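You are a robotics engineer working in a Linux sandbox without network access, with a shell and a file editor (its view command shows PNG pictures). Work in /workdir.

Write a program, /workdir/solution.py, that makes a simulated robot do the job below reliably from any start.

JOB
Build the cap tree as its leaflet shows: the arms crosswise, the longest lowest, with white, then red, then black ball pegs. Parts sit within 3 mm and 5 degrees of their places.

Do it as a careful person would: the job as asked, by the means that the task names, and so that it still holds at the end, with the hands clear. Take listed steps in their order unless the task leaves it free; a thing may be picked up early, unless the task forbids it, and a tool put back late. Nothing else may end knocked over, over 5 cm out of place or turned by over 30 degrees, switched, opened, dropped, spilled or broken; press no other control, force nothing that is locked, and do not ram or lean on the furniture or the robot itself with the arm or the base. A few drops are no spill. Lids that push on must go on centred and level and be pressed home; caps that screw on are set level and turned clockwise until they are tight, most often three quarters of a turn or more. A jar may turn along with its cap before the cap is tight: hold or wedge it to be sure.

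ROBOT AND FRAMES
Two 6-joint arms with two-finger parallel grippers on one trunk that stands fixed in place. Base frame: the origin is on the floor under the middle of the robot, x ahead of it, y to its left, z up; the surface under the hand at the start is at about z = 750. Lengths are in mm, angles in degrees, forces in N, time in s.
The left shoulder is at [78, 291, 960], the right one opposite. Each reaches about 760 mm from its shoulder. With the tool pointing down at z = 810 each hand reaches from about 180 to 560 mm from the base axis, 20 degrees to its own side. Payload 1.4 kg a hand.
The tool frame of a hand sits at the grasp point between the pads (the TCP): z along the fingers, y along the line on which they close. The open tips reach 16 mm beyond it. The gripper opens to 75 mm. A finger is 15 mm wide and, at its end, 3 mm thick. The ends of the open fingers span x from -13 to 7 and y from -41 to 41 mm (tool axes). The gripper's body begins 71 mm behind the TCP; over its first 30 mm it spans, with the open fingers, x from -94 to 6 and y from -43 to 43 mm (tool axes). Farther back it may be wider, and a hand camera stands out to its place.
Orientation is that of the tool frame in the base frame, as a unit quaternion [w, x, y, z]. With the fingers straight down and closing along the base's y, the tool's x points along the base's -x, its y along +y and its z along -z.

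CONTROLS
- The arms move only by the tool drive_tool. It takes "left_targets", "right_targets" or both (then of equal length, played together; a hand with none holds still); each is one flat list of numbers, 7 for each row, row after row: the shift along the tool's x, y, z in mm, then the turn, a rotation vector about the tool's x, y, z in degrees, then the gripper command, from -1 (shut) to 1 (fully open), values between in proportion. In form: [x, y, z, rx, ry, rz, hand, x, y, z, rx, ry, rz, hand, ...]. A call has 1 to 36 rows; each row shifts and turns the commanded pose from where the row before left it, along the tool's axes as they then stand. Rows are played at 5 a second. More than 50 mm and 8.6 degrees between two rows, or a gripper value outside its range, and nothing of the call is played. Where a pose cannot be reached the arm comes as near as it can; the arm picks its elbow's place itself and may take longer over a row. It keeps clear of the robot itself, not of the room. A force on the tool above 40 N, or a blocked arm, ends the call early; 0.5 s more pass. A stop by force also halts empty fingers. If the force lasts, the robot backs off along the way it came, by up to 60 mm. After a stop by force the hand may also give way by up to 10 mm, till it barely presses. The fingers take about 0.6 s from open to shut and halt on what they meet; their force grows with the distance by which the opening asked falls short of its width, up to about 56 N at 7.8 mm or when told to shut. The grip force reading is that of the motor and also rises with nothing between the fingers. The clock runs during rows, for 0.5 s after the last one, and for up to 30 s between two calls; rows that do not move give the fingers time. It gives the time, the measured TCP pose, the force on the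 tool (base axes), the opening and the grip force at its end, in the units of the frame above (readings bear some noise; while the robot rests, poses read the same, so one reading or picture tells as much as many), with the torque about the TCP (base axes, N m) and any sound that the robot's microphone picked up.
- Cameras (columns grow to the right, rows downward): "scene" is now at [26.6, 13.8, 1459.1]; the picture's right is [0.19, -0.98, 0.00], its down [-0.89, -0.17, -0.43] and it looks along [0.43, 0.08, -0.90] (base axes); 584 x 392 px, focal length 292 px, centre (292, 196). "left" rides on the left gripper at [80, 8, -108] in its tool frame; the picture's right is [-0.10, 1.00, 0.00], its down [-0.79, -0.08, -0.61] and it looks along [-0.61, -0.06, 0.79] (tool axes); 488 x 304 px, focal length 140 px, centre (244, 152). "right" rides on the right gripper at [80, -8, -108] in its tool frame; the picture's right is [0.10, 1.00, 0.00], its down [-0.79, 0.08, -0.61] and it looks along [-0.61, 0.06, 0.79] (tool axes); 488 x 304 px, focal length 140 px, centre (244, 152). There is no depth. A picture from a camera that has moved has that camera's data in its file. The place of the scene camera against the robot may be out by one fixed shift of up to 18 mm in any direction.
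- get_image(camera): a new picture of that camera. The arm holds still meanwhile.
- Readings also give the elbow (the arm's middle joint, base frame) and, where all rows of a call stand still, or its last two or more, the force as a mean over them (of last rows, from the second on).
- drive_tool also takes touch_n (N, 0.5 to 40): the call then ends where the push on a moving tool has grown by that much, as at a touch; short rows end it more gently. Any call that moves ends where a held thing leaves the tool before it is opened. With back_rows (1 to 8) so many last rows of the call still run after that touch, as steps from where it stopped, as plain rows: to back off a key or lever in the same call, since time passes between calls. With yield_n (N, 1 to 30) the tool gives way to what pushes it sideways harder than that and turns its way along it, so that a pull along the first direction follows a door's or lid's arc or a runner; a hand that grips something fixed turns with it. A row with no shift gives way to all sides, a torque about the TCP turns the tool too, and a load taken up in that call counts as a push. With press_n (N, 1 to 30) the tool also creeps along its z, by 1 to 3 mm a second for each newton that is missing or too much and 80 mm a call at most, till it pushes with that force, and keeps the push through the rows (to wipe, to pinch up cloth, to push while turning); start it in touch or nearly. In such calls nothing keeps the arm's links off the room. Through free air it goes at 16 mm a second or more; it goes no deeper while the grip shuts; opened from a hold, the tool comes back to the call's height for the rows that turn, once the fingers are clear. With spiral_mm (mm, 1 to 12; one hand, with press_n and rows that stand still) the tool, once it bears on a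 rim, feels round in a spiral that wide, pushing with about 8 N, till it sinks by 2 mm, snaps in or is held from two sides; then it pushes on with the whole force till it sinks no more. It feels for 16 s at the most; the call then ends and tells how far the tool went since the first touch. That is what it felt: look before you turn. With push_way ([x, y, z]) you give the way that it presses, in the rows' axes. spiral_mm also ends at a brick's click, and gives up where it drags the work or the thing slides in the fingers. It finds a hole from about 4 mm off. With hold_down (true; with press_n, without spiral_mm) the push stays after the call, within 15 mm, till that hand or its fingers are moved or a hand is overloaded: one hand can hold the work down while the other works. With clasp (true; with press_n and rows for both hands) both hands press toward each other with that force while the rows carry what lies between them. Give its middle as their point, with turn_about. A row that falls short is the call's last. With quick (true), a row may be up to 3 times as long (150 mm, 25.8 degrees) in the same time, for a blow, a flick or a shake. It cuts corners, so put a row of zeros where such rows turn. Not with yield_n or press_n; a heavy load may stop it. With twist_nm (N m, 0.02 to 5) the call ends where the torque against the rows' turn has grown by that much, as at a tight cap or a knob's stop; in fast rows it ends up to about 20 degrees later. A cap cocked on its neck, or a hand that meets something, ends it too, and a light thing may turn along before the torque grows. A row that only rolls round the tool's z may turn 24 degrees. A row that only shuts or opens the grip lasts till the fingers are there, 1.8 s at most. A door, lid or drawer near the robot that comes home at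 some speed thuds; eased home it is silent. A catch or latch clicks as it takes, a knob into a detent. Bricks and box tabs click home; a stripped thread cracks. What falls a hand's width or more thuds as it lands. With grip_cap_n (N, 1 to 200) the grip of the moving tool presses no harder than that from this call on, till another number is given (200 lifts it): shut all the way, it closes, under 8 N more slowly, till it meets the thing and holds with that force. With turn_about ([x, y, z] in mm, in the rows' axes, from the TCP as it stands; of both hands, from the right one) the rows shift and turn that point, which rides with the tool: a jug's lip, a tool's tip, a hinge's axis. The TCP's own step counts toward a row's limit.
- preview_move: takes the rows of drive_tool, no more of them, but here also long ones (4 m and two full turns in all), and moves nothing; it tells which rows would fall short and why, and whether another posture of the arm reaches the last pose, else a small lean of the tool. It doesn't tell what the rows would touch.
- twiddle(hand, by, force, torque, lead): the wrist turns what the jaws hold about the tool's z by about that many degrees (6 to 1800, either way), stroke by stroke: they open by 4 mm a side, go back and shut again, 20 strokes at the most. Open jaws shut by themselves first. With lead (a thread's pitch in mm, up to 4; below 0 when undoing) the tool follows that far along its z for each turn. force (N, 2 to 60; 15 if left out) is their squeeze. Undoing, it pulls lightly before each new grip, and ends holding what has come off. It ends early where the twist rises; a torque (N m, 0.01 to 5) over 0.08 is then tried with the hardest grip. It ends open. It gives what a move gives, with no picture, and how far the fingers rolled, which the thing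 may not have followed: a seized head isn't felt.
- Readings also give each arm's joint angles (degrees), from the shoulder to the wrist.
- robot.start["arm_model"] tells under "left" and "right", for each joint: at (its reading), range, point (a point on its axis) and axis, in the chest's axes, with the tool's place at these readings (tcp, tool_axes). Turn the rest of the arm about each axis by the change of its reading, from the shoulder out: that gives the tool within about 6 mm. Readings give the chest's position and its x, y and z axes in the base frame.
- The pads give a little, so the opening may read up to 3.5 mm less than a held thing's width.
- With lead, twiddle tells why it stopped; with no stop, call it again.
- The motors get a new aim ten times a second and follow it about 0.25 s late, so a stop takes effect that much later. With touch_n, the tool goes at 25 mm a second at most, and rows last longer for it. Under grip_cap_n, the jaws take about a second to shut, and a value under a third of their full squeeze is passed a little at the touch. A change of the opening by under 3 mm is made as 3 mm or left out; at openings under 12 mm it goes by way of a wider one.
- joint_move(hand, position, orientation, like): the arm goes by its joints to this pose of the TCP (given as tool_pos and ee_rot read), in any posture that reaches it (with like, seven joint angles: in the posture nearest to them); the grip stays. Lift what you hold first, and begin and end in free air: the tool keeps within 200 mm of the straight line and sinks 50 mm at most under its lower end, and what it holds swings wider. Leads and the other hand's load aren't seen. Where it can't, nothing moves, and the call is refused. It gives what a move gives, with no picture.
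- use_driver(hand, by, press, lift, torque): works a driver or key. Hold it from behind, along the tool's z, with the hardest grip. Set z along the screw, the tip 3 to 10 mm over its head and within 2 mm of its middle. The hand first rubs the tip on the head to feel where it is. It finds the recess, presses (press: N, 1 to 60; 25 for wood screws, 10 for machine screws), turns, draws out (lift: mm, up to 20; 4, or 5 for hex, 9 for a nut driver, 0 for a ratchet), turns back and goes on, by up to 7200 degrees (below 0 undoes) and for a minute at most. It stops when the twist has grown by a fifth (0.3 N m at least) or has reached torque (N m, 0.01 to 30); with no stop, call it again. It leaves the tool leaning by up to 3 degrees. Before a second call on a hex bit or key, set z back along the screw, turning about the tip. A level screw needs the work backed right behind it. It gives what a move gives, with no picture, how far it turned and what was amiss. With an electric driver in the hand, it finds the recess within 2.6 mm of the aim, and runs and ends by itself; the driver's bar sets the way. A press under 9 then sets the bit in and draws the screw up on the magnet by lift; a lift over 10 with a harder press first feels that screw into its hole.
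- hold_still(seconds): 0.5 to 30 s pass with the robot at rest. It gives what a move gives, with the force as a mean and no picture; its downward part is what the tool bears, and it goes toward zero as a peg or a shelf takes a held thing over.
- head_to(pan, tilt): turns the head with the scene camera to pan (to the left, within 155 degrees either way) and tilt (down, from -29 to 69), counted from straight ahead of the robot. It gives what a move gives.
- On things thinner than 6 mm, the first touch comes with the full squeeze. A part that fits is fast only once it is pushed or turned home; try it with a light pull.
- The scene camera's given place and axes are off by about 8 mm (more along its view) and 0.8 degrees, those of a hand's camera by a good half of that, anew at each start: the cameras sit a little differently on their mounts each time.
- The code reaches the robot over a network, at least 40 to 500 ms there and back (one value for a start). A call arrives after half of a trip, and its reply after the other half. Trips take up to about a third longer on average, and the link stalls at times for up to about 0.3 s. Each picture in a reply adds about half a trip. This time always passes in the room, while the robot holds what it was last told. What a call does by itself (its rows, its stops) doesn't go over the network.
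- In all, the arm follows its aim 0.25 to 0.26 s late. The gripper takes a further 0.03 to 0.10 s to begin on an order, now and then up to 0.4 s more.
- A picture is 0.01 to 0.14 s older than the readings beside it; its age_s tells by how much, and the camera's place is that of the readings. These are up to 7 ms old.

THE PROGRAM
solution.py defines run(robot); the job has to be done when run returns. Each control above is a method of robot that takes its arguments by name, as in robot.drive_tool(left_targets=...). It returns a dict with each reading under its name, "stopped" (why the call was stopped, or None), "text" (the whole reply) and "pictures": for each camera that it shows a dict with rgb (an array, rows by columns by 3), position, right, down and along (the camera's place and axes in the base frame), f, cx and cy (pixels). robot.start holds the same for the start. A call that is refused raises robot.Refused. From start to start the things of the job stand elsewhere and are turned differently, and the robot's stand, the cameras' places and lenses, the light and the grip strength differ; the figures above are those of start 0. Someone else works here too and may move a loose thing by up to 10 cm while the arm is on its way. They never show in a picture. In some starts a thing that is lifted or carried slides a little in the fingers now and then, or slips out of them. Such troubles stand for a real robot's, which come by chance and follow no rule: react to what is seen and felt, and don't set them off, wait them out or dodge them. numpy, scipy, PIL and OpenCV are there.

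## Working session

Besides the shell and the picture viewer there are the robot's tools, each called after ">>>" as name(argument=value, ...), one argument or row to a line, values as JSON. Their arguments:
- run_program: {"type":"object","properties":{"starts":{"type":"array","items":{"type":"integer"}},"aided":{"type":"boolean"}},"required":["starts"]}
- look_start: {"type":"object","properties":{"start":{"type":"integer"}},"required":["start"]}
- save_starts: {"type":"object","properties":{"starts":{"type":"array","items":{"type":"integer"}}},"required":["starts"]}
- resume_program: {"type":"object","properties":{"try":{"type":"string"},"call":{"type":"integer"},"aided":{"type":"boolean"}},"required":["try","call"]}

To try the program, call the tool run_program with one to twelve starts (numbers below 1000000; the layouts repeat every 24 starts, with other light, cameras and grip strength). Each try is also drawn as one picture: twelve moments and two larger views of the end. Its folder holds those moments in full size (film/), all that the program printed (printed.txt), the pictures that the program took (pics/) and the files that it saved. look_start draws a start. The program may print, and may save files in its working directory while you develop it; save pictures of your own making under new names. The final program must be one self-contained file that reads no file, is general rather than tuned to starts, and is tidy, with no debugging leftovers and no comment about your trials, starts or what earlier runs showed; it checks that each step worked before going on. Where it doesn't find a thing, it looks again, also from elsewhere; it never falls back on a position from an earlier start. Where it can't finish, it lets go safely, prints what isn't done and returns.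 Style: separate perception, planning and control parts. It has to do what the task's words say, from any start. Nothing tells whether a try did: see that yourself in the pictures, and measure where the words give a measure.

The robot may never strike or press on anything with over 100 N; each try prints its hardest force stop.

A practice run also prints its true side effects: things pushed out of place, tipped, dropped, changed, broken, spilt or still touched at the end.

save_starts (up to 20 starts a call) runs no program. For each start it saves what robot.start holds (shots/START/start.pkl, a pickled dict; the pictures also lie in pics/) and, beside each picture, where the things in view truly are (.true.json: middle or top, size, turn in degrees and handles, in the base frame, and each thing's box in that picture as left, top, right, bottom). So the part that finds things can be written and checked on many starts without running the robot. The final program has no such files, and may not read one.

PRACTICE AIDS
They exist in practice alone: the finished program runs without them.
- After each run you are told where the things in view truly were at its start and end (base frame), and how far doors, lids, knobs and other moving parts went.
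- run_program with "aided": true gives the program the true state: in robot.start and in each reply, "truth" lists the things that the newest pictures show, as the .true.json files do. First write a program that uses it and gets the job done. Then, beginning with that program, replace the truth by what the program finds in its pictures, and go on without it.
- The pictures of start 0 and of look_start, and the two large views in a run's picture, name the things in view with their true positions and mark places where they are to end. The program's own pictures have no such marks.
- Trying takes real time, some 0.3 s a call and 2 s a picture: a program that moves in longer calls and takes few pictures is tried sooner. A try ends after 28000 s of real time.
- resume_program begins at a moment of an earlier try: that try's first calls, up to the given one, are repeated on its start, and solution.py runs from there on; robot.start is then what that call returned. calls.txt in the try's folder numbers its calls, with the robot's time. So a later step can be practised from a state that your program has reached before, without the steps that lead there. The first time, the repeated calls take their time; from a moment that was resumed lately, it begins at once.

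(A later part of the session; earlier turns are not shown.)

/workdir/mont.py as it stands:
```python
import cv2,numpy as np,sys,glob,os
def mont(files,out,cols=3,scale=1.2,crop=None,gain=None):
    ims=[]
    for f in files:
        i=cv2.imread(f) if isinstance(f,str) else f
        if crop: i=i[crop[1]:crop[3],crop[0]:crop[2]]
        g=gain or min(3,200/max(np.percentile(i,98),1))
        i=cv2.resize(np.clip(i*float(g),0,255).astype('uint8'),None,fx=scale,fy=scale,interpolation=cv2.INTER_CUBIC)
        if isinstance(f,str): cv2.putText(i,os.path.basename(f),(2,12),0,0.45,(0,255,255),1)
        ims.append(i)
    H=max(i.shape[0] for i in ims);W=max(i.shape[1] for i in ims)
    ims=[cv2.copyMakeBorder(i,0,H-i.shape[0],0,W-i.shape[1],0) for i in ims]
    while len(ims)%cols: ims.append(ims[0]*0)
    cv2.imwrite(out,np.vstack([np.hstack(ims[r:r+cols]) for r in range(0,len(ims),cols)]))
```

View /workdir/m.png

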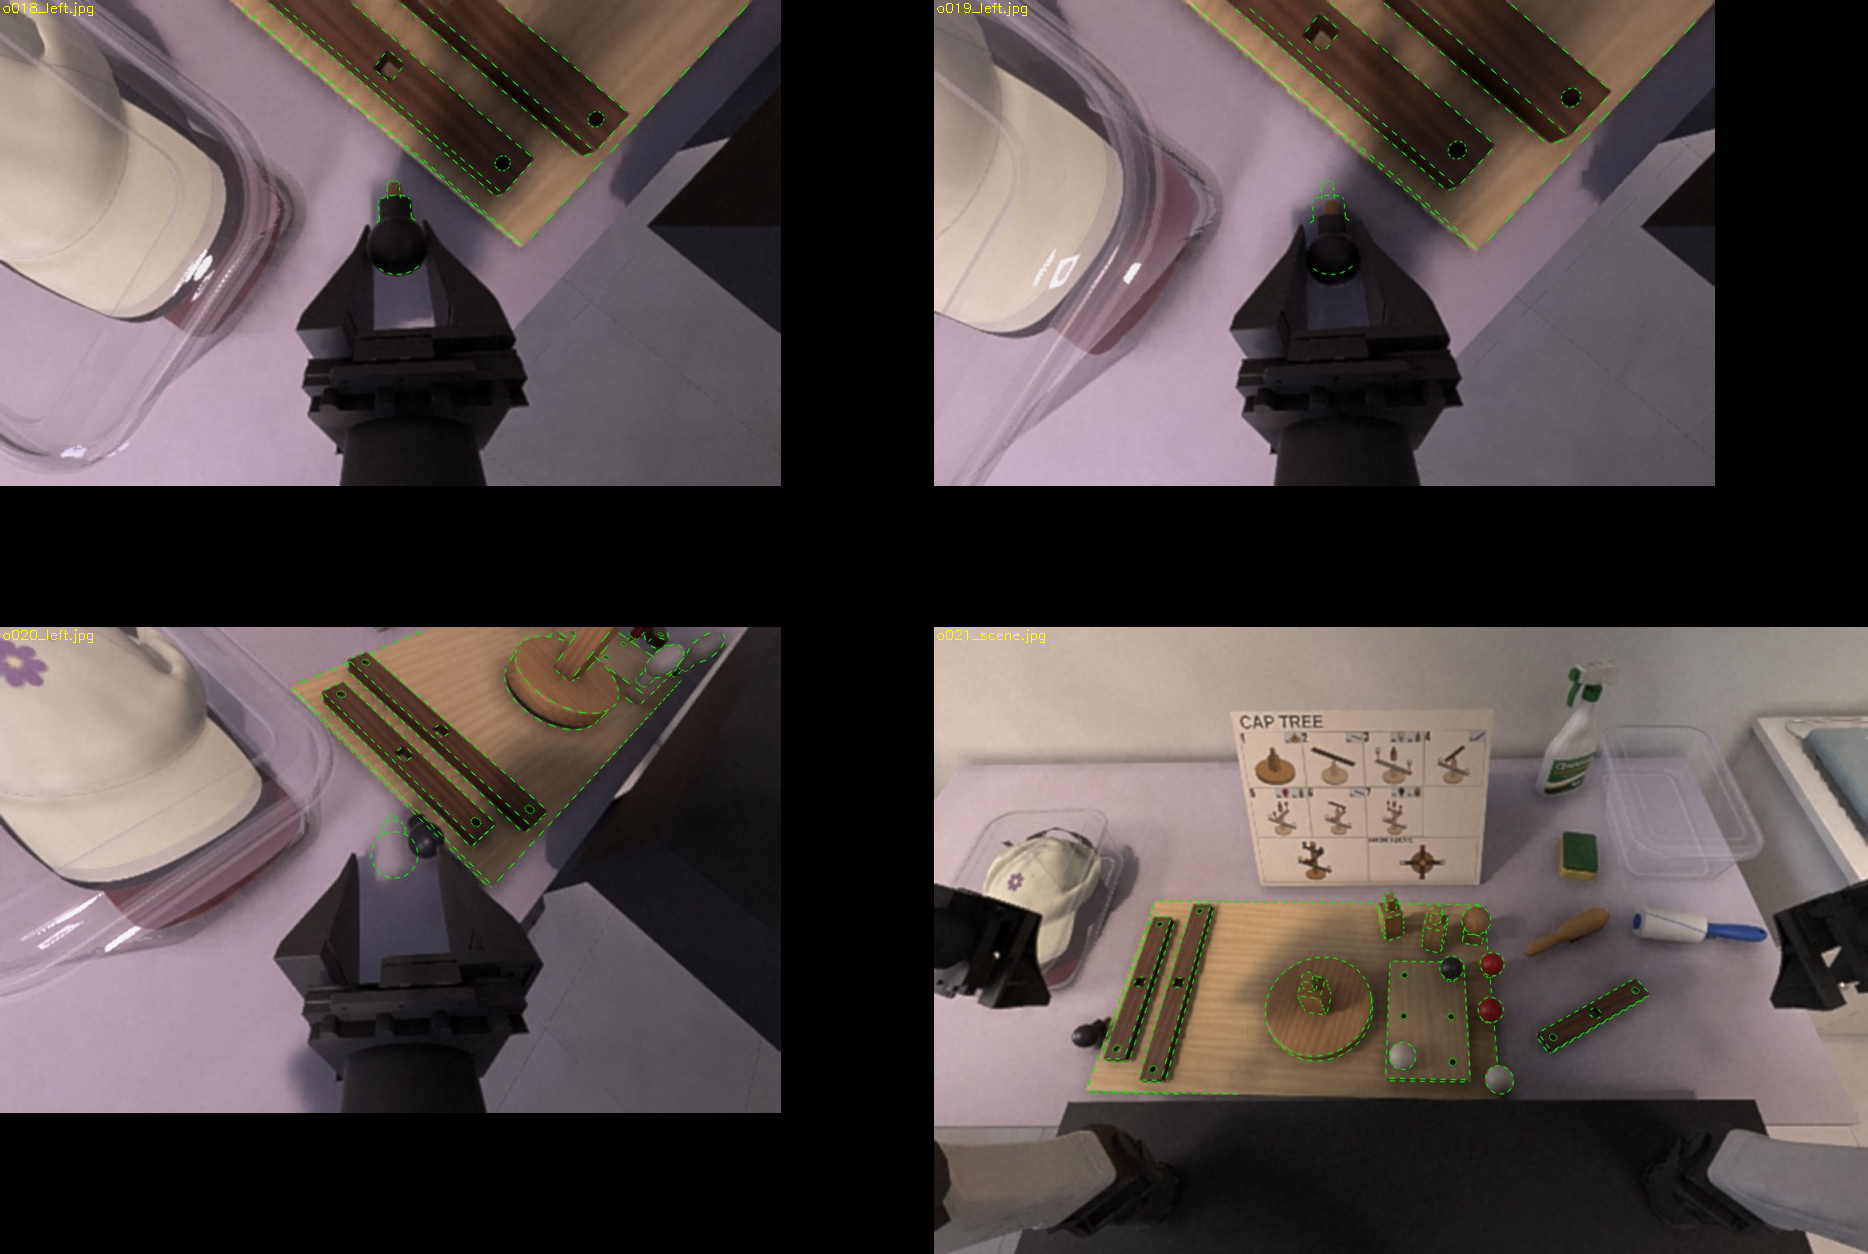

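```bash
cd /workdir && L=runs/022_start49/log.txt; n=$(grep -n "TROUBLE no free way" $L | head -1 | cut -d: -f1); sed -n "$((n-16)),$((n+26))p" $L | cut -c1-200
```

```text
look 146 left t1370 reg 0.71 bb:71/74 la:73/57 ff:77/44 ma:87/4? bb:85/19? wp:80/46 wp:81/72 bp:90/53
   recapture black peg here 16.6 0.91 best 16.7 0.91 c0.54 [ 0.8  0.4 -0.2  0.2  0.3  0.1] False
   confirm q0.91 c0.53 black peg [454.8   5.8 802.1] tilt 0 err [ 0.2 -0.7  0.6 -0.   0.9]
play left 4 {} lag [ 3.  -0.9 -2.   0.4 -0.3 -0.1] F [-1.4  0.9  0.9] gap 55.60 False
play left 1 {} lag [ 2.7 -1.4 -1.4  0.  -0.1  0.1] F [ 0.4 -1.3  0.2] gap 55.60 False
look 147 left t1373 reg 0.71 bb:67/55 la:87/60 ff:78/50 wp:78/50 wp:68/79 bp:87/47
   recapture black peg here 17.0 0.87 best 17.0 0.88 c0.48 [ 0.2  0.2 -0.  -0.2  0.7  0.1] False
   confirm q0.87 c0.48 black peg [454.6   5.7 802.1] tilt 0 err [ 0.2 -0.6  0.6 -0.   0.9]
play left 3 {} lag [ 3.6 -0.4 -1.   0.1 -0.2 -0.2] F [-2.4  2.8  1.8] gap 55.60 False
play left 1 {} lag [ 3.5 -0.4 -0.1  0.1 -0.2  0. ] F [ 0.7 -1.8 -0.6] gap 55.60 False
play left 1 {} lag [ 3.7 -1.6 -0.1  0.1 -0.1  0.3] F [ 0.1 -2.  -0.9] gap 55.60 False
play left 3 {} lag [ 3.1 -0.8 -1.2  0.1  0.   0.1] F [ 0.3  0.4 -0.3] gap 36.80 False
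play left 3 {} lag [ 3.6 -1.4  1.   0.1 -0.1  0.2] F [ 0.1  0.4 -1. ] gap 36.80 False
look 148 left t1382 reg 0.73 bb:69/65 la:86/41 ff:80/47 ma:91/0? bb:86/39 wp:75/45
   recapture black peg here 13.4 0.74 best 17.4 0.75 c0.35 [-2.4 -1.   0.1 -2.9  4.  -3.5] False
   held black peg [454.5   6.6 825.1] tilt 0 err [ 0.2 -0.7  0.6 -0.   0.8]
TROUBLE no free way for the left arm
MOVE black peg [454.5   6.6 825.1] left cost 9.2 stop [394.2 585.6 756.5] t73 griptilt 61 op 55 z [ 78.  41. -47.] [ -8.  18. -98.]
TROUBLE no free way for the left arm
MOVE black peg [454.5   6.6 825.1] left cost 0.0 stop [339.  404.2 764.5] t73 griptilt 61 op 55 z [ 78.  41. -47.] [-18.  -8. -98.]
TROUBLE no free way for the left arm
MOVE black peg [454.5   6.6 825.1] left cost 0.1 stop [505.6 492.6 756.5] t72 griptilt 61 op 55 z [ 78.  41. -47.] [ 13. -16. -98.]
play left 36 {} lag [ 1.6 -2.5  2.4  0.4 -0.3  0.4] F [ 3.1 -3.4  1.4] gap 36.40 False
play left 31 {} lag [ 3.6 -2.3  1.1  0.1 -0.4 -0.1] F [0.8 0.3 0.4] gap 36.40 False
look 149 left t1451 reg 0.96 bb:95/44
   recapture black peg here 15.8 0.86 best 19.2 0.88 c0.70 [-0.7  0.8  1.7 -0.6 -0.8  1.4] False
   in hand q0.86 c0.70 [-0.6  0.9  1.4  0.9 -2.   0.4] True
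   watch black peg off [-3.2  2.8 46.3  0.1 -0.5  1.4] bt 0.0 true None relerr None
play left 4 {} lag [ -4.2  -7.1 -17.8  -0.7   2.4  -0.1] F [-7.7 -2.5 26.5] gap 36.40 False
play left 4 {} lag [ 3.6 -1.6  2.5  0.2 -0.   0.3] F [ 2.8  2.1 -0.3] gap 36.40 False
TROUBLE the left hand met something
play left 4 {} lag [ 0.3 -0.6  1.   0.2 -0.2 -0.2] F [ 0.1  0.2 -1.4] gap 36.40 False
MOVE black peg [477.3 532.4 846.5] left cost 0.1 stop [484.8 472.5 764.5] t73 griptilt 61 op 55 z [ 11. -16. -98.] [ -3.  19. -98.]
play left 36 {} lag [-0.5  1.  -0.4  0.3 -0.1 -0.3] F [-2.  -0.2 -0.3] gap 36.40 False
play left 17 {} lag [-0.1  0.8 -0.7  0.3 -0.1 -0.6] F [0.3 0.4 1.2] gap 36.40 False
look 150 left t1481 reg 0.92 bb:92/99 la:82/95
   recapture black peg here 17.4 0.83 best 19.9 0.84 c0.80 [-0.   0.3  0.5  1.3  0.9  0.9] False
   in hand q0.83 c0.81 [ 0.   0.   0.2  0.3 -0.9  0.1] False
   watch black peg off [-0.6 -2.1 45.1 -0.7  0.   0.6] bt 0.0 true 0 relerr [-0.3  0.3  0.1 -0.2  0.4]
play left 4 {} lag [-0.   0.9 -1.6  0.3 -0.3 -0.6] F [-2.6  0.2  0.8] gap 36.40 False
look 151 left t1484 reg 0.89 bb:89/98
   recapture black peg here 18.5 0.84 best 18.0 0.84 c0.82 [ 0.  -0.1  0.  -0.1 -0.3 -0.2] False
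   in hand q0.84 c0.82 [ 0.  -0.   0.1  0.2 -0.2  0. ] False
```

```bash
cd /workdir && cat src/g_room.py
```

```text
# =============================================================================
# Planning: free room and paths through it
# =============================================================================

JOINT_REACH = np.array([8.0, 8, 7, 4, 3.5, 3])
FAR = 60.0
PARKED = {hand: inverse(hand, pose(tool_axes(-20 * side, 20), [250, 440 * side, 1000])) for hand, side in SIDE.items()}


def other(hand):
    return "right" if hand == "left" else "left"


class Space:
    """Distances to the nearest obstacle, on a grid over the table."""

    CELL, CORNER = 7.0, np.array([-20.0, -700, TABLE_Z])

    def __init__(self):
        self.cells = np.moveaxis(np.indices((124, 201, 66), np.float32), 0, -1) * self.CELL + np.float32(self.CORNER)
        self.fixed = np.full(self.cells.shape[:3], 200, np.float32)
        self.patches, self.shunned = {}, []

    def aversion(self, hand, T):
        """A cost for tool poses (..., 4, 4) near those at which this hand has had trouble."""
        cost = np.zeros(T.shape[:-2])
        for S in (S for name, S in self.shunned if name == hand):
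            apart = norm(T[..., :3, 3] - S[:3, 3], axis=-1) / 70, norm(T[..., :3, :3] - S[:3, :3], axis=(-2, -1)) / 0.7
            cost += 3 * np.exp(-apart[0] ** 2 - apart[1] ** 2)
        return cost

    def set_clutter(self, clutter):
        """Clutter is mapped generously, so some way into it still counts as a near miss."""
        distance = clutter.distance(self.cells) + 3
        self.fixed = np.float32(np.maximum(distance, distance / 3 + 4))
        for T in clutter.boxes:
            near = norm(self.cells - T[:3, 3], axis=-1) < CLEAR_BOX.radius + 150
            self.fixed[near] = np.minimum(self.fixed[near], CLEAR_BOX.distance(apply(inv(T), self.cells[near])))

    def field(self, bodies):
        field = self.fixed.copy()
        if len(self.patches) > 60:
            self.patches.clear()
        for body in bodies:
            key = body.name, body.T.round(1).tobytes()
            if key not in self.patches:
                corners = (apply(body.T, np.vstack(body.shape.hulls)) - self.CORNER) / self.CELL
                ends = np.maximum(np.int32([corners.min(0), corners.max(0)]) + [[-12], [14]], 0)
                region = tuple(map(slice, *ends))
                self.patches[key] = region, np.float32(body.distance(self.cells[region]) - 1)
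            region, distance = self.patches[key]
            field[region] = np.minimum(field[region], distance)
        return field


class Room:
    """The room as one hand finds it: among these bodies, with an opening and perhaps a load.

    The other arm is taken to be at the joint angles `beside`, or else parked.
    """

    def __init__(self, belief, space, bodies, hand, opening, load=None, beside=None):
        self.belief, self.hand, self.load = belief, hand, load
        self.board = next(body for body in bodies if body.kind == "board")
        self.field = space.field([body for body in bodies if body is not self.board])
        spheres = gripper_spheres(opening)
        self.points, self.radii = spheres[:, :3], spheres[:, 3] + np.clip(-spheres[:, 2] / 14, 0, 6)
        self.guard = spheres[:, 3] + np.where(spheres[:, 2] > -70, 20, 9)
        beside = PARKED[other(hand)] if beside is None else beside
        self.neighbour, self.bulk = self._bulk(*belief.arm(other(hand), beside))

    @staticmethod
    def _bulk(T, places, axes):
        """A few large spheres that hold a whole arm."""
        centres, radii = link_spheres(places, axes)
        hand = np.array([[-44, 0, -110], [-25, 0, -35], [70, 0, -118]]) @ np.swapaxes(T[..., :3, :3], -1, -2)
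        return np.concatenate([centres, hand + T[..., None, :3, 3]], -2), np.r_[radii, 70, 62, 40] + 4

    def distance(self, points):
        """How far points are from all but the table and the board."""
        index = np.moveaxis((points - Space.CORNER) / Space.CELL, -1, 0)
        return map_coordinates(self.field, index, order=1, mode="nearest")

    def gaps(self, points, radii):
        """Room around spheres. The flat ground may come closer, and overlaps count several times."""
        solid, ground = self.distance(points) - radii, points[..., 2] - TABLE_Z - radii
        low = ground < 50
        ground[low] = np.minimum(ground[low], self.board.distance(points[low]) - np.broadcast_to(radii, low.shape)[low])
        return np.minimum(np.minimum(solid, 3 * solid), np.minimum(ground + 6, 4 * ground))

    def _off_the_trunk(self, q):
        """Room to the zone that the robot keeps free round its trunk, which goes by the joints' readings."""
        T, places, axes = forward(self.hand, q)
        centres, radii = link_spheres(places, axes)
        skin = apply(self.load[1], self.load[0].skin[::6]) if self.load else np.zeros((0, 3))
        points = np.concatenate([place_points(T, np.vstack([self.points, skin])), centres[:, :7]], 1)
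        distance, near = np.full(points.shape[:2], 200.0), points[..., 0] < 230
        distance[near] = TRUNK.distance(points[near])
        return 3 * (distance - np.r_[self.guard, np.full(len(skin), 15), radii[:7] + 4])

    def clearance(self, q):
        """The least room (mm) around arm, gripper and load, for each row of joint angles."""
        T, places, axes = self.belief.arm(self.hand, q)
        centres, radii = link_spheres(places, axes)
        bulk, sizes = self._bulk(T, places, axes)
        parts = [self.gaps(place_points(T, self.points), self.radii), self.gaps(centres[:, :7], radii[:7] + 4),
                 (norm(bulk[:, :, None] - self.neighbour, axis=-1) - self.bulk).min(2) - sizes, self._off_the_trunk(q)]
        if self.load:
            shape, held = self.load
            links = (centres - T[:, None, :3, 3]) @ T[:, :3, :3]
            skin = place_points(T @ held, shape.skin[::2])
            parts += [shape.distance(apply(inv(held), links)) - radii + 15, self.gaps(skin, 3),
                      (norm(skin[:, ::4, None] - self.neighbour, axis=-1) - self.bulk).min(2)]
        return np.where(joint_margin(q) > 1, np.min([part.min(1) for part in parts], 0), -FAR)

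    def cover(self, point, eyes):
        """How badly the point is hidden from each of the eyes: 1 by things, 3 by the robot's chest."""
        beam = point + np.linspace(0.25, 0.9, 12)[:, None] * (eyes[:, None] - point)
        return np.maximum(self.distance(beam).min(1) < 4, 3 * CHEST.blocks(eyes, point - 15 * Z, -CHEST_MARGIN))

    def route(self, start, goal):
        """Joint angles along a free way between two postures, or None."""
        ways = (self._route(start, goal, want, seed) for seed, want in enumerate((22, 18, 13, 9)))
        return next((way for way in ways if way is not None), None)

    def _route(self, start, goal, want, seed):
        ends = np.array([start, goal])
        at_ends = np.minimum(self.clearance(ends) - 2, want)

        def need(q):
            away = norm((q[:, None] - ends) * JOINT_REACH, axis=-1)
            return np.minimum((at_ends + np.maximum(away - 10, 0) * want / 220).min(1), want)

        def stretch(a, b):
            return np.linspace(a, b, int(norm((b - a) * JOINT_REACH) / 14) + 2)

        def is_free(a, b):
            q = stretch(a, b)
            return all((self.clearance(part) >= need(part)).all() for part in (q[::5], q))

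        if is_free(start, goal):
            return stretch(start, goal)
        nodes = self._waypoints(ends, np.random.default_rng(seed), seed > 0)
        nodes = np.vstack([ends, nodes[self.clearance(nodes) >= need(nodes)]])
        cost, free = norm((nodes[:, None] - nodes) * JOINT_REACH, axis=-1) ** 1.2 + 30, set()
        for _ in range(700):
            before = dijkstra(cost, indices=0, return_predecessors=True)[1]
            if before[1] < 0:
                break
            way = [1]
            while way[-1]:
                way.append(before[way[-1]])
            for a, b in zip(way, way[1:]):
                if (a, b) not in free and not is_free(nodes[a], nodes[b]):
                    cost[a, b] = cost[b, a] = 0
                    break
                free.add((a, b))
            else:
                return np.vstack([stretch(nodes[b], nodes[a]) for a, b in zip(way, way[1:])][::-1])
        return None

    def _waypoints(self, ends, rng, thorough):
        """Postures up and back from both ends, and scattered between them; if `thorough`, also all round them."""
        backed, around = [], []
        for T in self.belief.arm(self.hand, ends)[0]:
            inward = unit((SHOULDER[self.hand] - T[:3, 3]) * [1, 1, 0])
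            backed += [shifted(T, up * Z + back * way) for up in (0, 50, 110, 190) for back in (0, 60, 140)
                       for way in (-T[:3, 2], inward)]
            steps = rng.normal([0, 0, 25, 0, 0, 0], [45, 45, 30, 4, 4, 4], (500, 6)) * rng.uniform(0.4, 2, (500, 1))
            q = self.belief.joints_for(self.hand, np.array([twist(step, T[:3, 3]) @ T for step in steps]))
            around += list(q[self.clearance(q) > 8][:70]) if thorough else []
        backed = np.unique(np.vstack([ends, self.belief.joints_for(self.hand, np.array(backed))]), axis=0)
        backed = np.vstack([backed[joint_margin(backed) > 2], *around])
        a, b = backed[rng.integers(len(backed), size=(2, 160))]
        mixed = a + rng.random((160, 1)) * (b - a) + rng.normal(size=(160, 6)) * 14 + [0, -10, 0, 0, 0, 0]
        return np.vstack([backed, mixed])

    def vantage(self, point, distance, slope, start, avoid=()):
        """Postures from which the hand's camera looks down at the point by about `slope`, best first.

        Views along the lines from the `avoid` places are shunned.
        """
        R = np.array([tool_axes(heading, tilt) @ rot(lean * X) for heading in range(0, 360, 15)
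                      for tilt in (-25, -10, 5, 20, 35, 50, 65) for lean in (-25, 0, 25)])
        sight = R @ unit(np.array([-0.25, 0, 1]))
        eyes = point - distance * sight
        q = self.belief.joints_for(self.hand, poses(R, eyes - R @ CAMERA_PLACE))
        good = np.flatnonzero((joint_margin(q) > 6) & (sight[:, 2] < -0.3))
        q, sight = q[good], sight[good]
        if not len(q):
            return q
        cost = norm((q - start) * JOINT_REACH, axis=1) / 400 + 2 * self.cover(point, eyes[good])
        cost += ((np.degrees(np.arcsin(-sight[:, 2])) - slope) / 20) ** 2
        for eye in avoid:
            cost += 3 * np.maximum(np.abs(sight @ unit(point - eye)) - 0.5, 0) ** 2 / 0.2
        q = q[np.argsort(cost)[:120]]
        return q[self.clearance(q) > 20]
```

```bash
cd /workdir && python3 -c "
from mont import mont
d='runs/022_start49/'
mont([d+'o148_left.jpg',d+'o149_left.jpg',d+'o150_left.jpg',d+'film.png'],'m.png',2,0.7)"; ls runs/022_start49/*.pkl; ls runs/022_start49/*scene*
```

```text
runs/022_start49/states1.pkl
runs/022_start49/states2.pkl
runs/022_start49/statet126.pkl
runs/022_start49/statet148.pkl
runs/022_start49/statet149.pkl
runs/022_start49/statet17.pkl
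runs/022_start49/o018_scene.jpg
runs/022_start49/o167_scene.jpg
runs/022_start49/o168_scene.jpg
```

View /workdir/m.png

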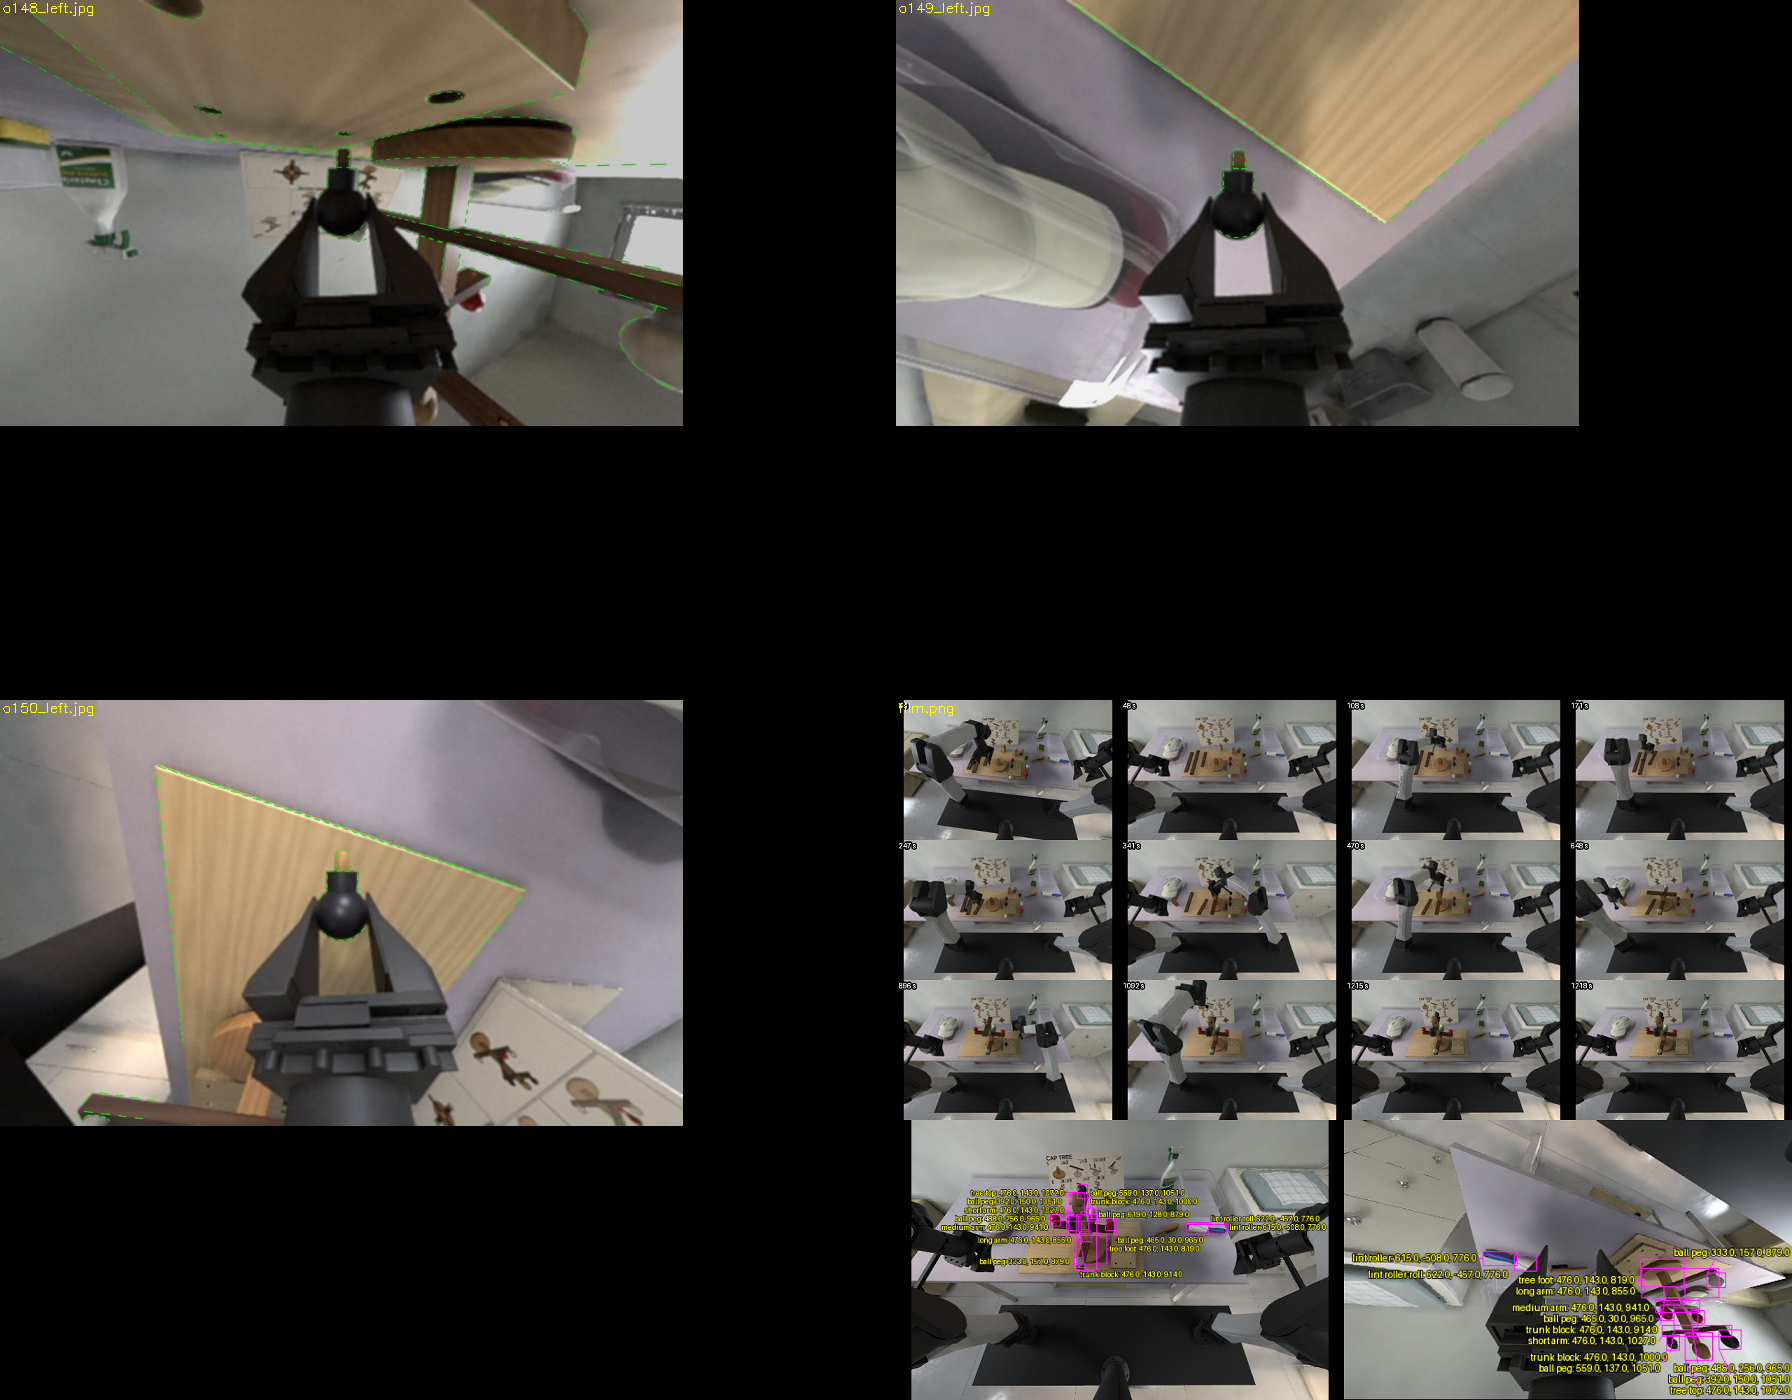

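```bash
cd /workdir && cat src/h_plans.py
```

```text
# =============================================================================
# Planning: the tree, and how each part gets to its place
# =============================================================================

LEVELS = [("long arm", "white peg", "block"), ("medium arm", "red peg", "block"), ("short arm", "black peg", "top")]
PART_NAMES = ["foot"] + [name for arm, peg, cap in LEVELS for name in (arm, cap, peg, peg)]
# For each kind: its width in the grip, the turns about its axis that leave it the same, how deep
# it goes into its seat, and the tool's tilt against it that shows the hand's camera both.
WIDTH = {"arm": TIMBER, "block": TIMBER, "top": 47.4, "peg": 37.4}
SYMMETRY = {"arm": 2, "block": 4, "top": 4, "peg": 24}
DEPTH = {"arm": TENON_LENGTH, "block": TENON_LENGTH - ARM_THICK, "top": TENON_LENGTH - ARM_THICK, "peg": PIN_LENGTH}
BEST_TILT = {"arm": 20, "block": 33, "top": 33, "peg": 28}
JAW_ROOM, STANDOFF, LIFT, HOVER, PUSH_GAP = 18.0, 55.0, 25.0, 14.0, 8.0
DETOUR_COST, BLIND_COST, HOPELESS = 3.0, 4.0, 40.0


def turns(count):
    return poses(spin(2, np.arange(count) * 360 / count), 0)


def aloft(T):
    return T[2, 3] > BOARD_Z + 75


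def lift_from(T):
    """How far a part at this pose must rise to be free."""
    return TENON_LENGTH + 8 if aloft(T) else LIFT


class Grips:
    """Tool poses in a part's frame. `hold` is the cost of each as a hold, `seat` its cost for seating the part.

    Seating wants the jaws square to a part's faces, and a camera that sees past the part to the tree below.
    The open hand comes and goes along its fingers and upward, or if `steep` a short way straight up.
    """

    def __init__(self, body, G, hold, opening, steep=False):
        self.poses, self.hold, self.opening, self.steep = G, hold, opening, steep
        askew = np.degrees(np.arccos(np.clip(G[:, 2, :3] @ tool_axes(0, BEST_TILT[body.kind])[2], -1, 1)))
        self.seat = (askew / (17 if body.kind == "peg" else 25)) ** 2
        if body.kind in ("block", "arm"):
            self.seat += HOPELESS * (np.abs(G[:, :2, 1]).max(1) < np.cos(np.radians(7)))
        if body.kind == "arm":
            eyes = place_points(G, CAMERA_PLACE[None])[:, 0]
            hidden = [body.shape.blocks(eyes, np.array([0, y, -110.0]), -3) for y in (-130, -95, 95, 130)]
            self.seat += (np.maximum(np.abs(G[:, 0, 3]) - 55, 0) / 12) ** 2 + BLIND_COST * np.mean(hidden, 0) ** 2

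    def retreat(self, tools, T):
        """The step back from the part at pose T, for tool poses (..., 4, 4)."""
        way = Z - (0 if self.steep else 2) * tools[..., :3, 2]
        return way / norm(way, axis=-1, keepdims=True) * STANDOFF * (0.6 if self.steep or aloft(T) else 1)

    @classmethod
    def sift(cls, name, grips, opening, steep=False):
        """Those of the (pose, cost) grips in which only the pads touch the part."""
        body = Body(name, np.eye(4))
        G, hold = np.array([grip for grip, _ in grips]), np.array([cost for _, cost in grips])
        spheres = gripper_spheres(opening - JAW_ROOM)
        room = body.shape.distance(place_points(G, spheres[:, :3])) - spheres[:, 3]
        fits = (room.min(1) > -1) & (room[:, spheres[:, 2] < -60].min(1) > 6)
        return cls(body, G[fits], hold[fits], opening, steep)


def present_grip(body, grips):
    """The grip in which a body is held, once it was taken with one of these."""
    return Grips(body, inv(body.local)[None], np.zeros(1), grips.opening, grips.steep)


def arm_grip(tilt, x, height, lean=0):
    """Across an arm, `x` from its middle, with the lowest fingertip at that height over its underside."""
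    R = rot(lean * X) @ tool_axes(0, tilt)
    reach = (TIMBER + JAW_ROOM) / 2
    tips = np.array(list(product((FINGER_BACK, FINGER[0, 2]), (reach, -reach), FINGER[:1, 0])))
    z = height - (tips @ R.T)[:, 2].min()
    return pose(R, [x, np.tan(np.radians(lean)) * (ARM_THICK / 2 - z), z])


def plain_grips(name):
    """Grips with the jaws square to a part's faces, or across its ball."""
    kind, grips = name.split()[-1], []
    if kind == "arm":
        for tilt, x, height in product(range(-20, 51, 5), (0, -25, 25, -50, 50), (2.5, 5)):
            grips.append((arm_grip(tilt, x, height), (x / 30) ** 2 + (height - 2.5) / 2))
    else:
        heights = {"block": (50, 38), "top": (52,), "peg": (42,)}[kind]
        leans = {"block": (0,), "top": (0, -20, 20), "peg": (0, -15, 15, -30, 30)}[kind]
        for heading, tilt, lean, z, back in product(range(0, 90, 15 if kind == "top" else 90), range(-60, 111, 10),
                                                    leans, heights, (0, 5)):
            R = tool_axes(heading, tilt) @ rot(lean * X)
            grips.append((pose(R, z * Z + R @ [1.5, 0, -back]), back / 10 + (heights[0] - z) / 40 + (lean / 40) ** 2))
    return Grips.sift(name, grips, WIDTH[kind] + JAW_ROOM)


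def rough_block_grips():
    """Grips a little askew, for fetching a block that no plain grip reaches."""
    grips = []
    for roll, lean, tilt, z, back in product((0, -10, 10, -20, 20), (0, -12, 12, -24, 24), range(-130, 131, 10),
                                             (26, 40, 56), (2, 8)):
        if abs(roll) + abs(lean) < 35 and abs(tilt) >= 50:
            R = rot(roll * Z) @ rot(lean * X) @ tool_axes(0, tilt)
            grips.append((pose(R, z * Z + R @ [1.5, 0, -back]), (roll / 16) ** 2 + (lean / 18) ** 2 + back / 16))
    return Grips.sift("block", grips, TIMBER + JAW_ROOM + 12)


def rough_arm_grips(name):
    """Grips far from the middle or leaning sideways, for fetching an arm that no plain grip reaches."""
    offsets = [end * x for end in (1, -1) for x in np.arange(ARM_LENGTH[name] / 2 - 12, 5, -9)]
    grips = [(arm_grip(tilt, x, 2.5 - abs(lean) / 10, lean), (x / 80) ** 2 + (lean / 8) ** 2)
             for tilt, x, lean in product(range(-30, 51, 5), offsets, (0, 9, -9))]
    return Grips.sift(name, grips, TIMBER + JAW_ROOM, steep=True)


def pushing_grips(name):
    """Poses of the shut fingers, flat side on, just behind an arm's end."""
    tips = np.array([[FINGER_BACK, 0, FINGER[0, 0]], [FINGER[0, 2], 0, FINGER[0, 0]]])
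    grips, hold = [], []
    for heading, tilt, lean in product((90, -90), range(-30, 46, 5), (0, 10, 20)):
        R = rot(lean * Y) @ tool_axes(heading, tilt)
        ends = tips @ R.T
        tip = np.array([-ARM_LENGTH[name] / 2 - PUSH_GAP - 5 - lean / 5, 0, 3.5 + np.ptp(ends[:, 2]) / 2])
        grips.append(pose(R, tip - ends.mean(0)))
        hold.append(lean / 20)
    return Grips(Body(name, np.eye(4)), np.array(grips), np.array(hold), 0.0)


GRIPS = {name: plain_grips(name) for name in PART_NAMES[1:]}
ROUGH_GRIPS = {"block": rough_block_grips(), **{name: rough_arm_grips(name) for name in ARM_LENGTH}}


class Place:
    """Where a part can be set: at pose `local` on a support, `depth` mm deep, or on the ground.

    A place of the tree has the foot as its support, and may be borne by the part at another place.
    """

    def __init__(self, name, support, local, depth=0.0, bearer=None):
        self.name, self.support, self.local, self.depth = name, support, local, depth
        self.bearer, self.part = bearer, None

    @property
    def T(self):
        return self.support.T @ self.local

    @property
    def base(self):
        """The body that takes the part."""
        return self.bearer.part if self.bearer else self.support

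    @property
    def seat(self):
        """The place as its bearer truly stands, turned toward the plan's heading as far as the play allows."""
        if not self.bearer:
            return self.T
        off = self.bearer.offset(self.bearer.part, self.bearer.T)
        return twist(off, self.bearer.T[:3, 3]) @ self.T @ pose(rot(-np.clip(off[5], -1.5, 1.5) * Z))

    @property
    def mouth(self):
        """Where the part's underside is as it begins to go in."""
        return apply(self.seat, self.depth * Z)

    def offset(self, body, T):
        """The twist from this place's pose T to the body, for the nearest of the body's equal poses."""
        gaps = [gap_between(turned, body.T, T[:3, 3]) for turned in T @ turns(SYMMETRY[body.kind])]
        gap = min(gaps, key=lambda g: norm(g[3:]))
        if body.kind == "peg":
            gap[3:] = rotvec(turn_onto(T[:3, 2], body.axis))
        return gap


def tree_places(foot, heading):
    """The tree's places in the leaflet's order."""
    places, post = [], None

    def add(name, local, bearer):
        places.append(Place(name, foot, local, DEPTH[name.split()[-1]], bearer))
        return places[-1]

    for level, (arm, peg, cap) in enumerate(LEVELS):
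        T = pose(rot((heading + 90 * level) * Z), (90 + 86 * level) * Z)
        crossbar = add(arm, T, post)
        post = add(cap, T @ pose(p=ARM_THICK * Z), post)
        for end in (1, -1):
            add(peg, T @ pose(p=[end * (ARM_LENGTH[arm] / 2 - HOLE_INSET), 0, ARM_THICK - PIN_LENGTH]), crossbar)
    return places


class Move:
    """One hand takes the body at `grip`, one of `grips`, and sets it at `place`, turned by `turn` (own frame).

    Without a turn, the hand pushes it there.
    """

    def __init__(self, cost, body=None, hand=None, grip=None, grips=None, place=None, turn=None):
        self.cost, self.body, self.hand, self.grip, self.grips = cost, body, hand, grip, grips
        self.place, self.turn = place, turn


class Planner:
    """Chooses hands and grips for one body, among the other bodies as they stand."""

    def __init__(self, belief, space, bodies, body, grips=None):
        self.belief, self.space, self.body, self.others = belief, space, body, [b for b in bodies if b is not body]
        self.grips, self.turns = grips or GRIPS[body.name], turns(SYMMETRY[body.kind])
        self.rooms = {hand: Room(belief, space, self.others, hand, self.grips.opening) for hand in SIDE}
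        rough = not grips and ROUGH_GRIPS.get(body.name)
        self.rough = rough and Planner(belief, space, bodies, body, rough)

    def access(self, hand, T, rise, wanted):
        """Cost (grip, turn) of having the hand on the body at pose T, for the `wanted` grips.

        It counts the joints' margin and the room around the hand (there, backed off, and risen),
        whether the hand's camera has the body in sight, and earlier trouble in such a posture.
        """
        cost = np.full((len(self.grips.poses), len(self.turns)), np.inf)
        at = (T @ self.turns)[None] @ self.grips.poses[wanted, None]
        stations = np.repeat(at[:, :, None], 3, 2)
        stations[:, :, 1, :3, 3] += self.grips.retreat(at, T)
        stations[:, :, 2, 2, 3] += rise
        q = self.belief.joints_for(hand, stations)
        margin, least = joint_margin(q).min(-1), 1.2 if self.body.parent in SIDE else 3
        some = np.where(margin > least, (np.maximum(22 - margin, 0) / 12) ** 2, np.inf)
        reached = np.isfinite(some)
        if reached.any():
            room = self.rooms[hand]
            clear = room.clearance(q[reached].reshape(-1, 6)).reshape(-1, 3)
            some[reached] += (np.maximum(9 - clear.min(1), 0) / 4) ** 2 + np.clip(25 - clear[:, 1], 0, 25) / 30
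            some[reached] += self.space.aversion(hand, at[reached])
            eyes = place_points(stations[reached][:, :2].reshape(-1, 4, 4), CAMERA_PLACE[None])[:, 0]
            some[reached] += 1.5 * room.cover(apply(T, self.body.shape.centre), eyes).reshape(-1, 2).sum(1)
        cost[wanted] = some
        return cost

    def take(self, hand, T=None, wanted=slice(None)):
        if T is None and self.body.parent in SIDE:
            return np.where((np.arange(len(self.turns)) == 0) & (hand == self.body.parent), 0, np.inf)[None]
        T = self.body.T if T is None else T
        return self.access(hand, T, lift_from(T), wanted)

    def least_take(self, T=None):
        """The cost of the easiest way to take the body, with a rough grip if need be."""
        cost = min((self.take(hand, T).min(1) + self.grips.hold).min() for hand in SIDE)
        return min(cost, 1 + self.rough.least_take(T)) if self.rough and cost > 3 else cost

    def put(self, hand, place, wanted=slice(None)):
        """Like `take`, for setting the body down; with the grips' own costs."""
        skin = apply(place.T, self.body.shape.skin)
        own = self.grips.hold + self.grips.seat * (place.depth > 0) + 2 * max(18 - TRUNK.distance(skin).min(), 0)
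        loose = [b for b in self.others if b.parent is None and b.kind not in ("board", "foot")]
        if any(norm(b.centre - place.T[:3, 3]) < 250 and b.distance(skin).min() < 3 for b in loose):
            own = own + HOPELESS
        return self.access(hand, place.T, place.depth + HOVER, wanted) + own[:, None]

    def _join(self, hand, take, put, place):
        """The cheapest move for these costs at both ends."""
        total = take.min(1) + put.min(1)
        j = total.argmin()
        first, last = self.turns[take[j].argmin()], self.turns[put[j].argmin()]
        return Move(total[j], self.body, hand, first @ self.grips.poses[j], self.grips, place, last @ inv(first))

    def direct(self, place):
        """The cheapest way to bring the body to the place in one grip."""
        takes = {hand: self.take(hand) for hand in SIDE}
        return cheapest(self._join(hand, take, self.put(hand, place, take.min(1) < HOPELESS), place)
                        for hand, take in takes.items())

    def stops(self):
        """Free places where the body can wait: holes of the rack, then spots on the board and the table."""
        body, room, rng = self.body, self.rooms["left"], np.random.default_rng(0)
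        board, lying = room.board, BLOBS[body.kind][3]
        if body.kind == "peg":
            holes = [Place(body.name, board, pose(p=[x, y, 10]), PIN_LENGTH) for x, y in RACK_HOLES]
            yield from (hole for hole in holes if room.distance(apply(hole.T, [body.shape.centre]))[0] > 32)
        here = inv(board.T) @ body.T
        for k in range(4000):
            heading, spot = rng.integers(24) * 15, rng.uniform([-140, -480], [120, 400])
            if body.kind == "arm" and k % 3 == 0:
                heading = np.degrees(np.arctan2(here[1, 0], here[0, 0])) + rng.normal(0, 8)
                spot = rng.normal(here[:2, 3], 70)
            R = rot(heading * Z) @ rot(lying * (body.kind == "peg" or rng.random() < 0.4) * Y)
            shadow = (body.shape.skin - body.shape.centre) @ R.T + [*spot, 0]
            outside = board.shape.distance(at_level(shadow[:, :2], 4.0))
            on_board = (outside < -3).mean() > (0.8 if body.kind == "arm" else 0.999)
            on_rack = (board.shape.distance(at_level(shadow[:, :2], 22.0)) < 13).any()
            if not on_rack and (on_board or outside.min() > 10) and shadow[:, 0].min() > -170:
                middle = (shadow - body.shape.skin @ R.T)[0, :2]
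                height = 8 * on_board - (np.vstack(body.shape.hulls) @ R.T)[:, 2].min()
                place = Place(body.name, board, pose(R, [*middle, height]))
                if room.distance(apply(place.T, body.shape.skin)).min() > (16 if on_board else 45):
                    yield place

    def detour(self, place, limit, later, leeway=5.0):
        """The best move to a stop from which the body can reach the place, there as planner `later` finds it.

        Only grips within `leeway` of the least cost are tried, and the more stops the larger it is.
        """
        best = Move(limit)
        takes, puts = {hand: self.take(hand) for hand in SIDE}, {hand: later.put(hand, place) for hand in SIDE}
        least = min(take.min() for take in takes.values()), min(put.min() for put in puts.values())
        for stop in islice(self.stops(), int(leeway * (8 if self.body.kind == "peg" else 32))):
            spare = min(best.cost - DETOUR_COST - sum(least), leeway)
            if spare < 0.7:
                break
            second = min((later.take(hand, stop.T, put.min(1) < least[1] + spare).min(1) + put.min(1)).min()
                         for hand, put in puts.items())
            if second < least[1] + spare:
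                first = cheapest(self._join(hand, take, self.put(hand, stop, take.min(1) < least[0] + spare), stop)
                                 for hand, take in takes.items())
                first.cost += DETOUR_COST + second + 0.5 * (stop.depth == 0)
                best = cheapest([best, first])
        return best

    def fetch(self, place, limit, later=None):
        """Like `detour`. If that does badly: with rough grips, more widely, or to a stop that will do for now."""
        best = Move(limit)
        for leeway, then, extra in ((5, later or self, 0), (5, self, DETOUR_COST + 1), (15, later or self, 0)):
            for planner in filter(None, (self, self.rough)):
                if best.cost > DETOUR_COST + (1 if planner is self and leeway == 5 else 6) + extra:
                    move = planner.detour(place, best.cost - extra, then, leeway)
                    move.cost += extra
                    best = cheapest([best, move]) if move.body else best
        return best

    def set_down(self):
        """The easiest move of a held body to any free spot on the ground, or to just above one."""
        spots, best = [stop for stop in islice(self.stops(), 200) if not stop.depth], Move(HOPELESS)
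        for rise in (0, 5, 10, 18):
            move = cheapest(self.direct(Place(s.name, s.support, shifted(s.local, rise * Z))) for s in spots)
            move.cost += rise
            best = cheapest([best, move])
            if best.cost < rise + 6:
                break
        return best

    def shove(self):
        """The best push along an arm's length, to where a grip reaches it."""
        body, board, moves = self.body, self.rooms["left"].board, []
        pusher = Planner(self.belief, self.space, self.others, body, pushing_grips(body.name))
        for k, turn in enumerate(self.turns):
            for length in range(30, 101, 10):
                T = body.T @ pose(p=length * turn[:3, 0])
                skin, stop = apply(T, body.shape.skin), Place(body.name, board, inv(board.T) @ T)
                room = min(self.rooms["left"].distance(skin).min(), board.distance(skin + 5 * Z).min() + 4)
                if room < 4 or apply(inv(board.T), skin)[:, 0].min() < -200:
                    break
                for hand in SIDE:
                    cost = (pusher.take(hand) + pusher.take(hand, T))[:, k] + pusher.grips.hold + length / 50
                    if cost.min() < HOPELESS:
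                        grip = turn @ pusher.grips.poses[cost.argmin()]
                        total = cost.min() + self.least_take(T) + 2 * DETOUR_COST
                        moves.append(Move(total, body, hand, grip, pusher.grips, stop))
        return cheapest(moves)

    def bring(self, place):
        """The next move toward the place: all the way, or to a stop if that gives a better grip."""
        direct = self.direct(place)
        best = cheapest([direct, self.fetch(place, direct.cost - 1)])
        if self.body.kind == "arm" and best.cost > 11:
            best = cheapest([best, self.shove(), self.rough.direct(place)])
        return best


def cheapest(moves):
    moves = [move for move in moves if move.body and move.cost < HOPELESS]
    return min(moves, key=lambda move: move.cost, default=Move(HOPELESS))


class Rehearsal:
    """The rest of the build thought through: which part goes where, and which must be fetched early."""

    def __init__(self, belief, space, places):
        self.belief, self.space, self.places = belief, space, [place for place in places if not place.part]
        self.parts, self.early, self.costs = {}, [], {}
        for name in sorted({place.name for place in self.places}, key=lambda name: (name != "block", name)):
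            self._assign(name)
        for place in self.places:
            if self.costs[place] > DETOUR_COST + 3 and self.early:
                self.costs[place] = min(self.costs[place], self._rate(self.parts[place], place)[0])
        self.cost = sum(self.costs.values())

    def planner(self, body, place):
        """A planner for the body among the things as they will stand when the place's turn has come."""
        done = self.places[:self.places.index(place)]
        staying = {"board", "foot"} | {p.name for p in self.places if p not in done and p is not place}
        gone = [self.parts.get(p) for p in done] + self.early
        bodies = [b for b in self.belief.bodies if b not in gone and (b.parent or b.name in staying)]
        ghosts = [Body(p.name, p.T) for p in done]
        for ghost in ghosts:
            ghost.parent = place.support
        return Planner(self.belief, self.space, bodies + ghosts, body)

    def _rate(self, body, place):
        """The cost of bringing the body to the place in its turn, and whether to fetch it early for that."""
        then = self.planner(body, place)
        takes, puts = [then.take(hand) for hand in SIDE], [then.put(hand, place) for hand in SIDE]
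        by_stop = DETOUR_COST + 1 + np.min(puts)
        cost = min(HOPELESS, *((take.min(1) + put.min(1)).min() for take, put in zip(takes, puts)))
        if cost > by_stop:
            cost = min(cost, by_stop + then.least_take())
        if cost > by_stop + 1.5:
            now = Planner(self.belief, self.space, [b for b in self.belief.bodies if b not in self.early], body)
            early = by_stop + 1 + now.least_take()
            if early < cost:
                return early, True
        return cost, False

    def _assign(self, name):
        places = [place for place in self.places if place.name == name]
        parts = [body for body in self.belief.of_kind(name) if body.parent is None]
        rated = {(body, place): self._rate(body, place) for body in parts for place in places}
        pairings = [list(zip(order, places)) for order in permutations(parts)]
        for body, place in min(pairings, key=lambda pairs: sum(rated[pair][0] for pair in pairs)):
            self.parts[place], self.costs[place] = body, rated[body, place][0]
            self.early += [body] * rated[body, place][1]
```

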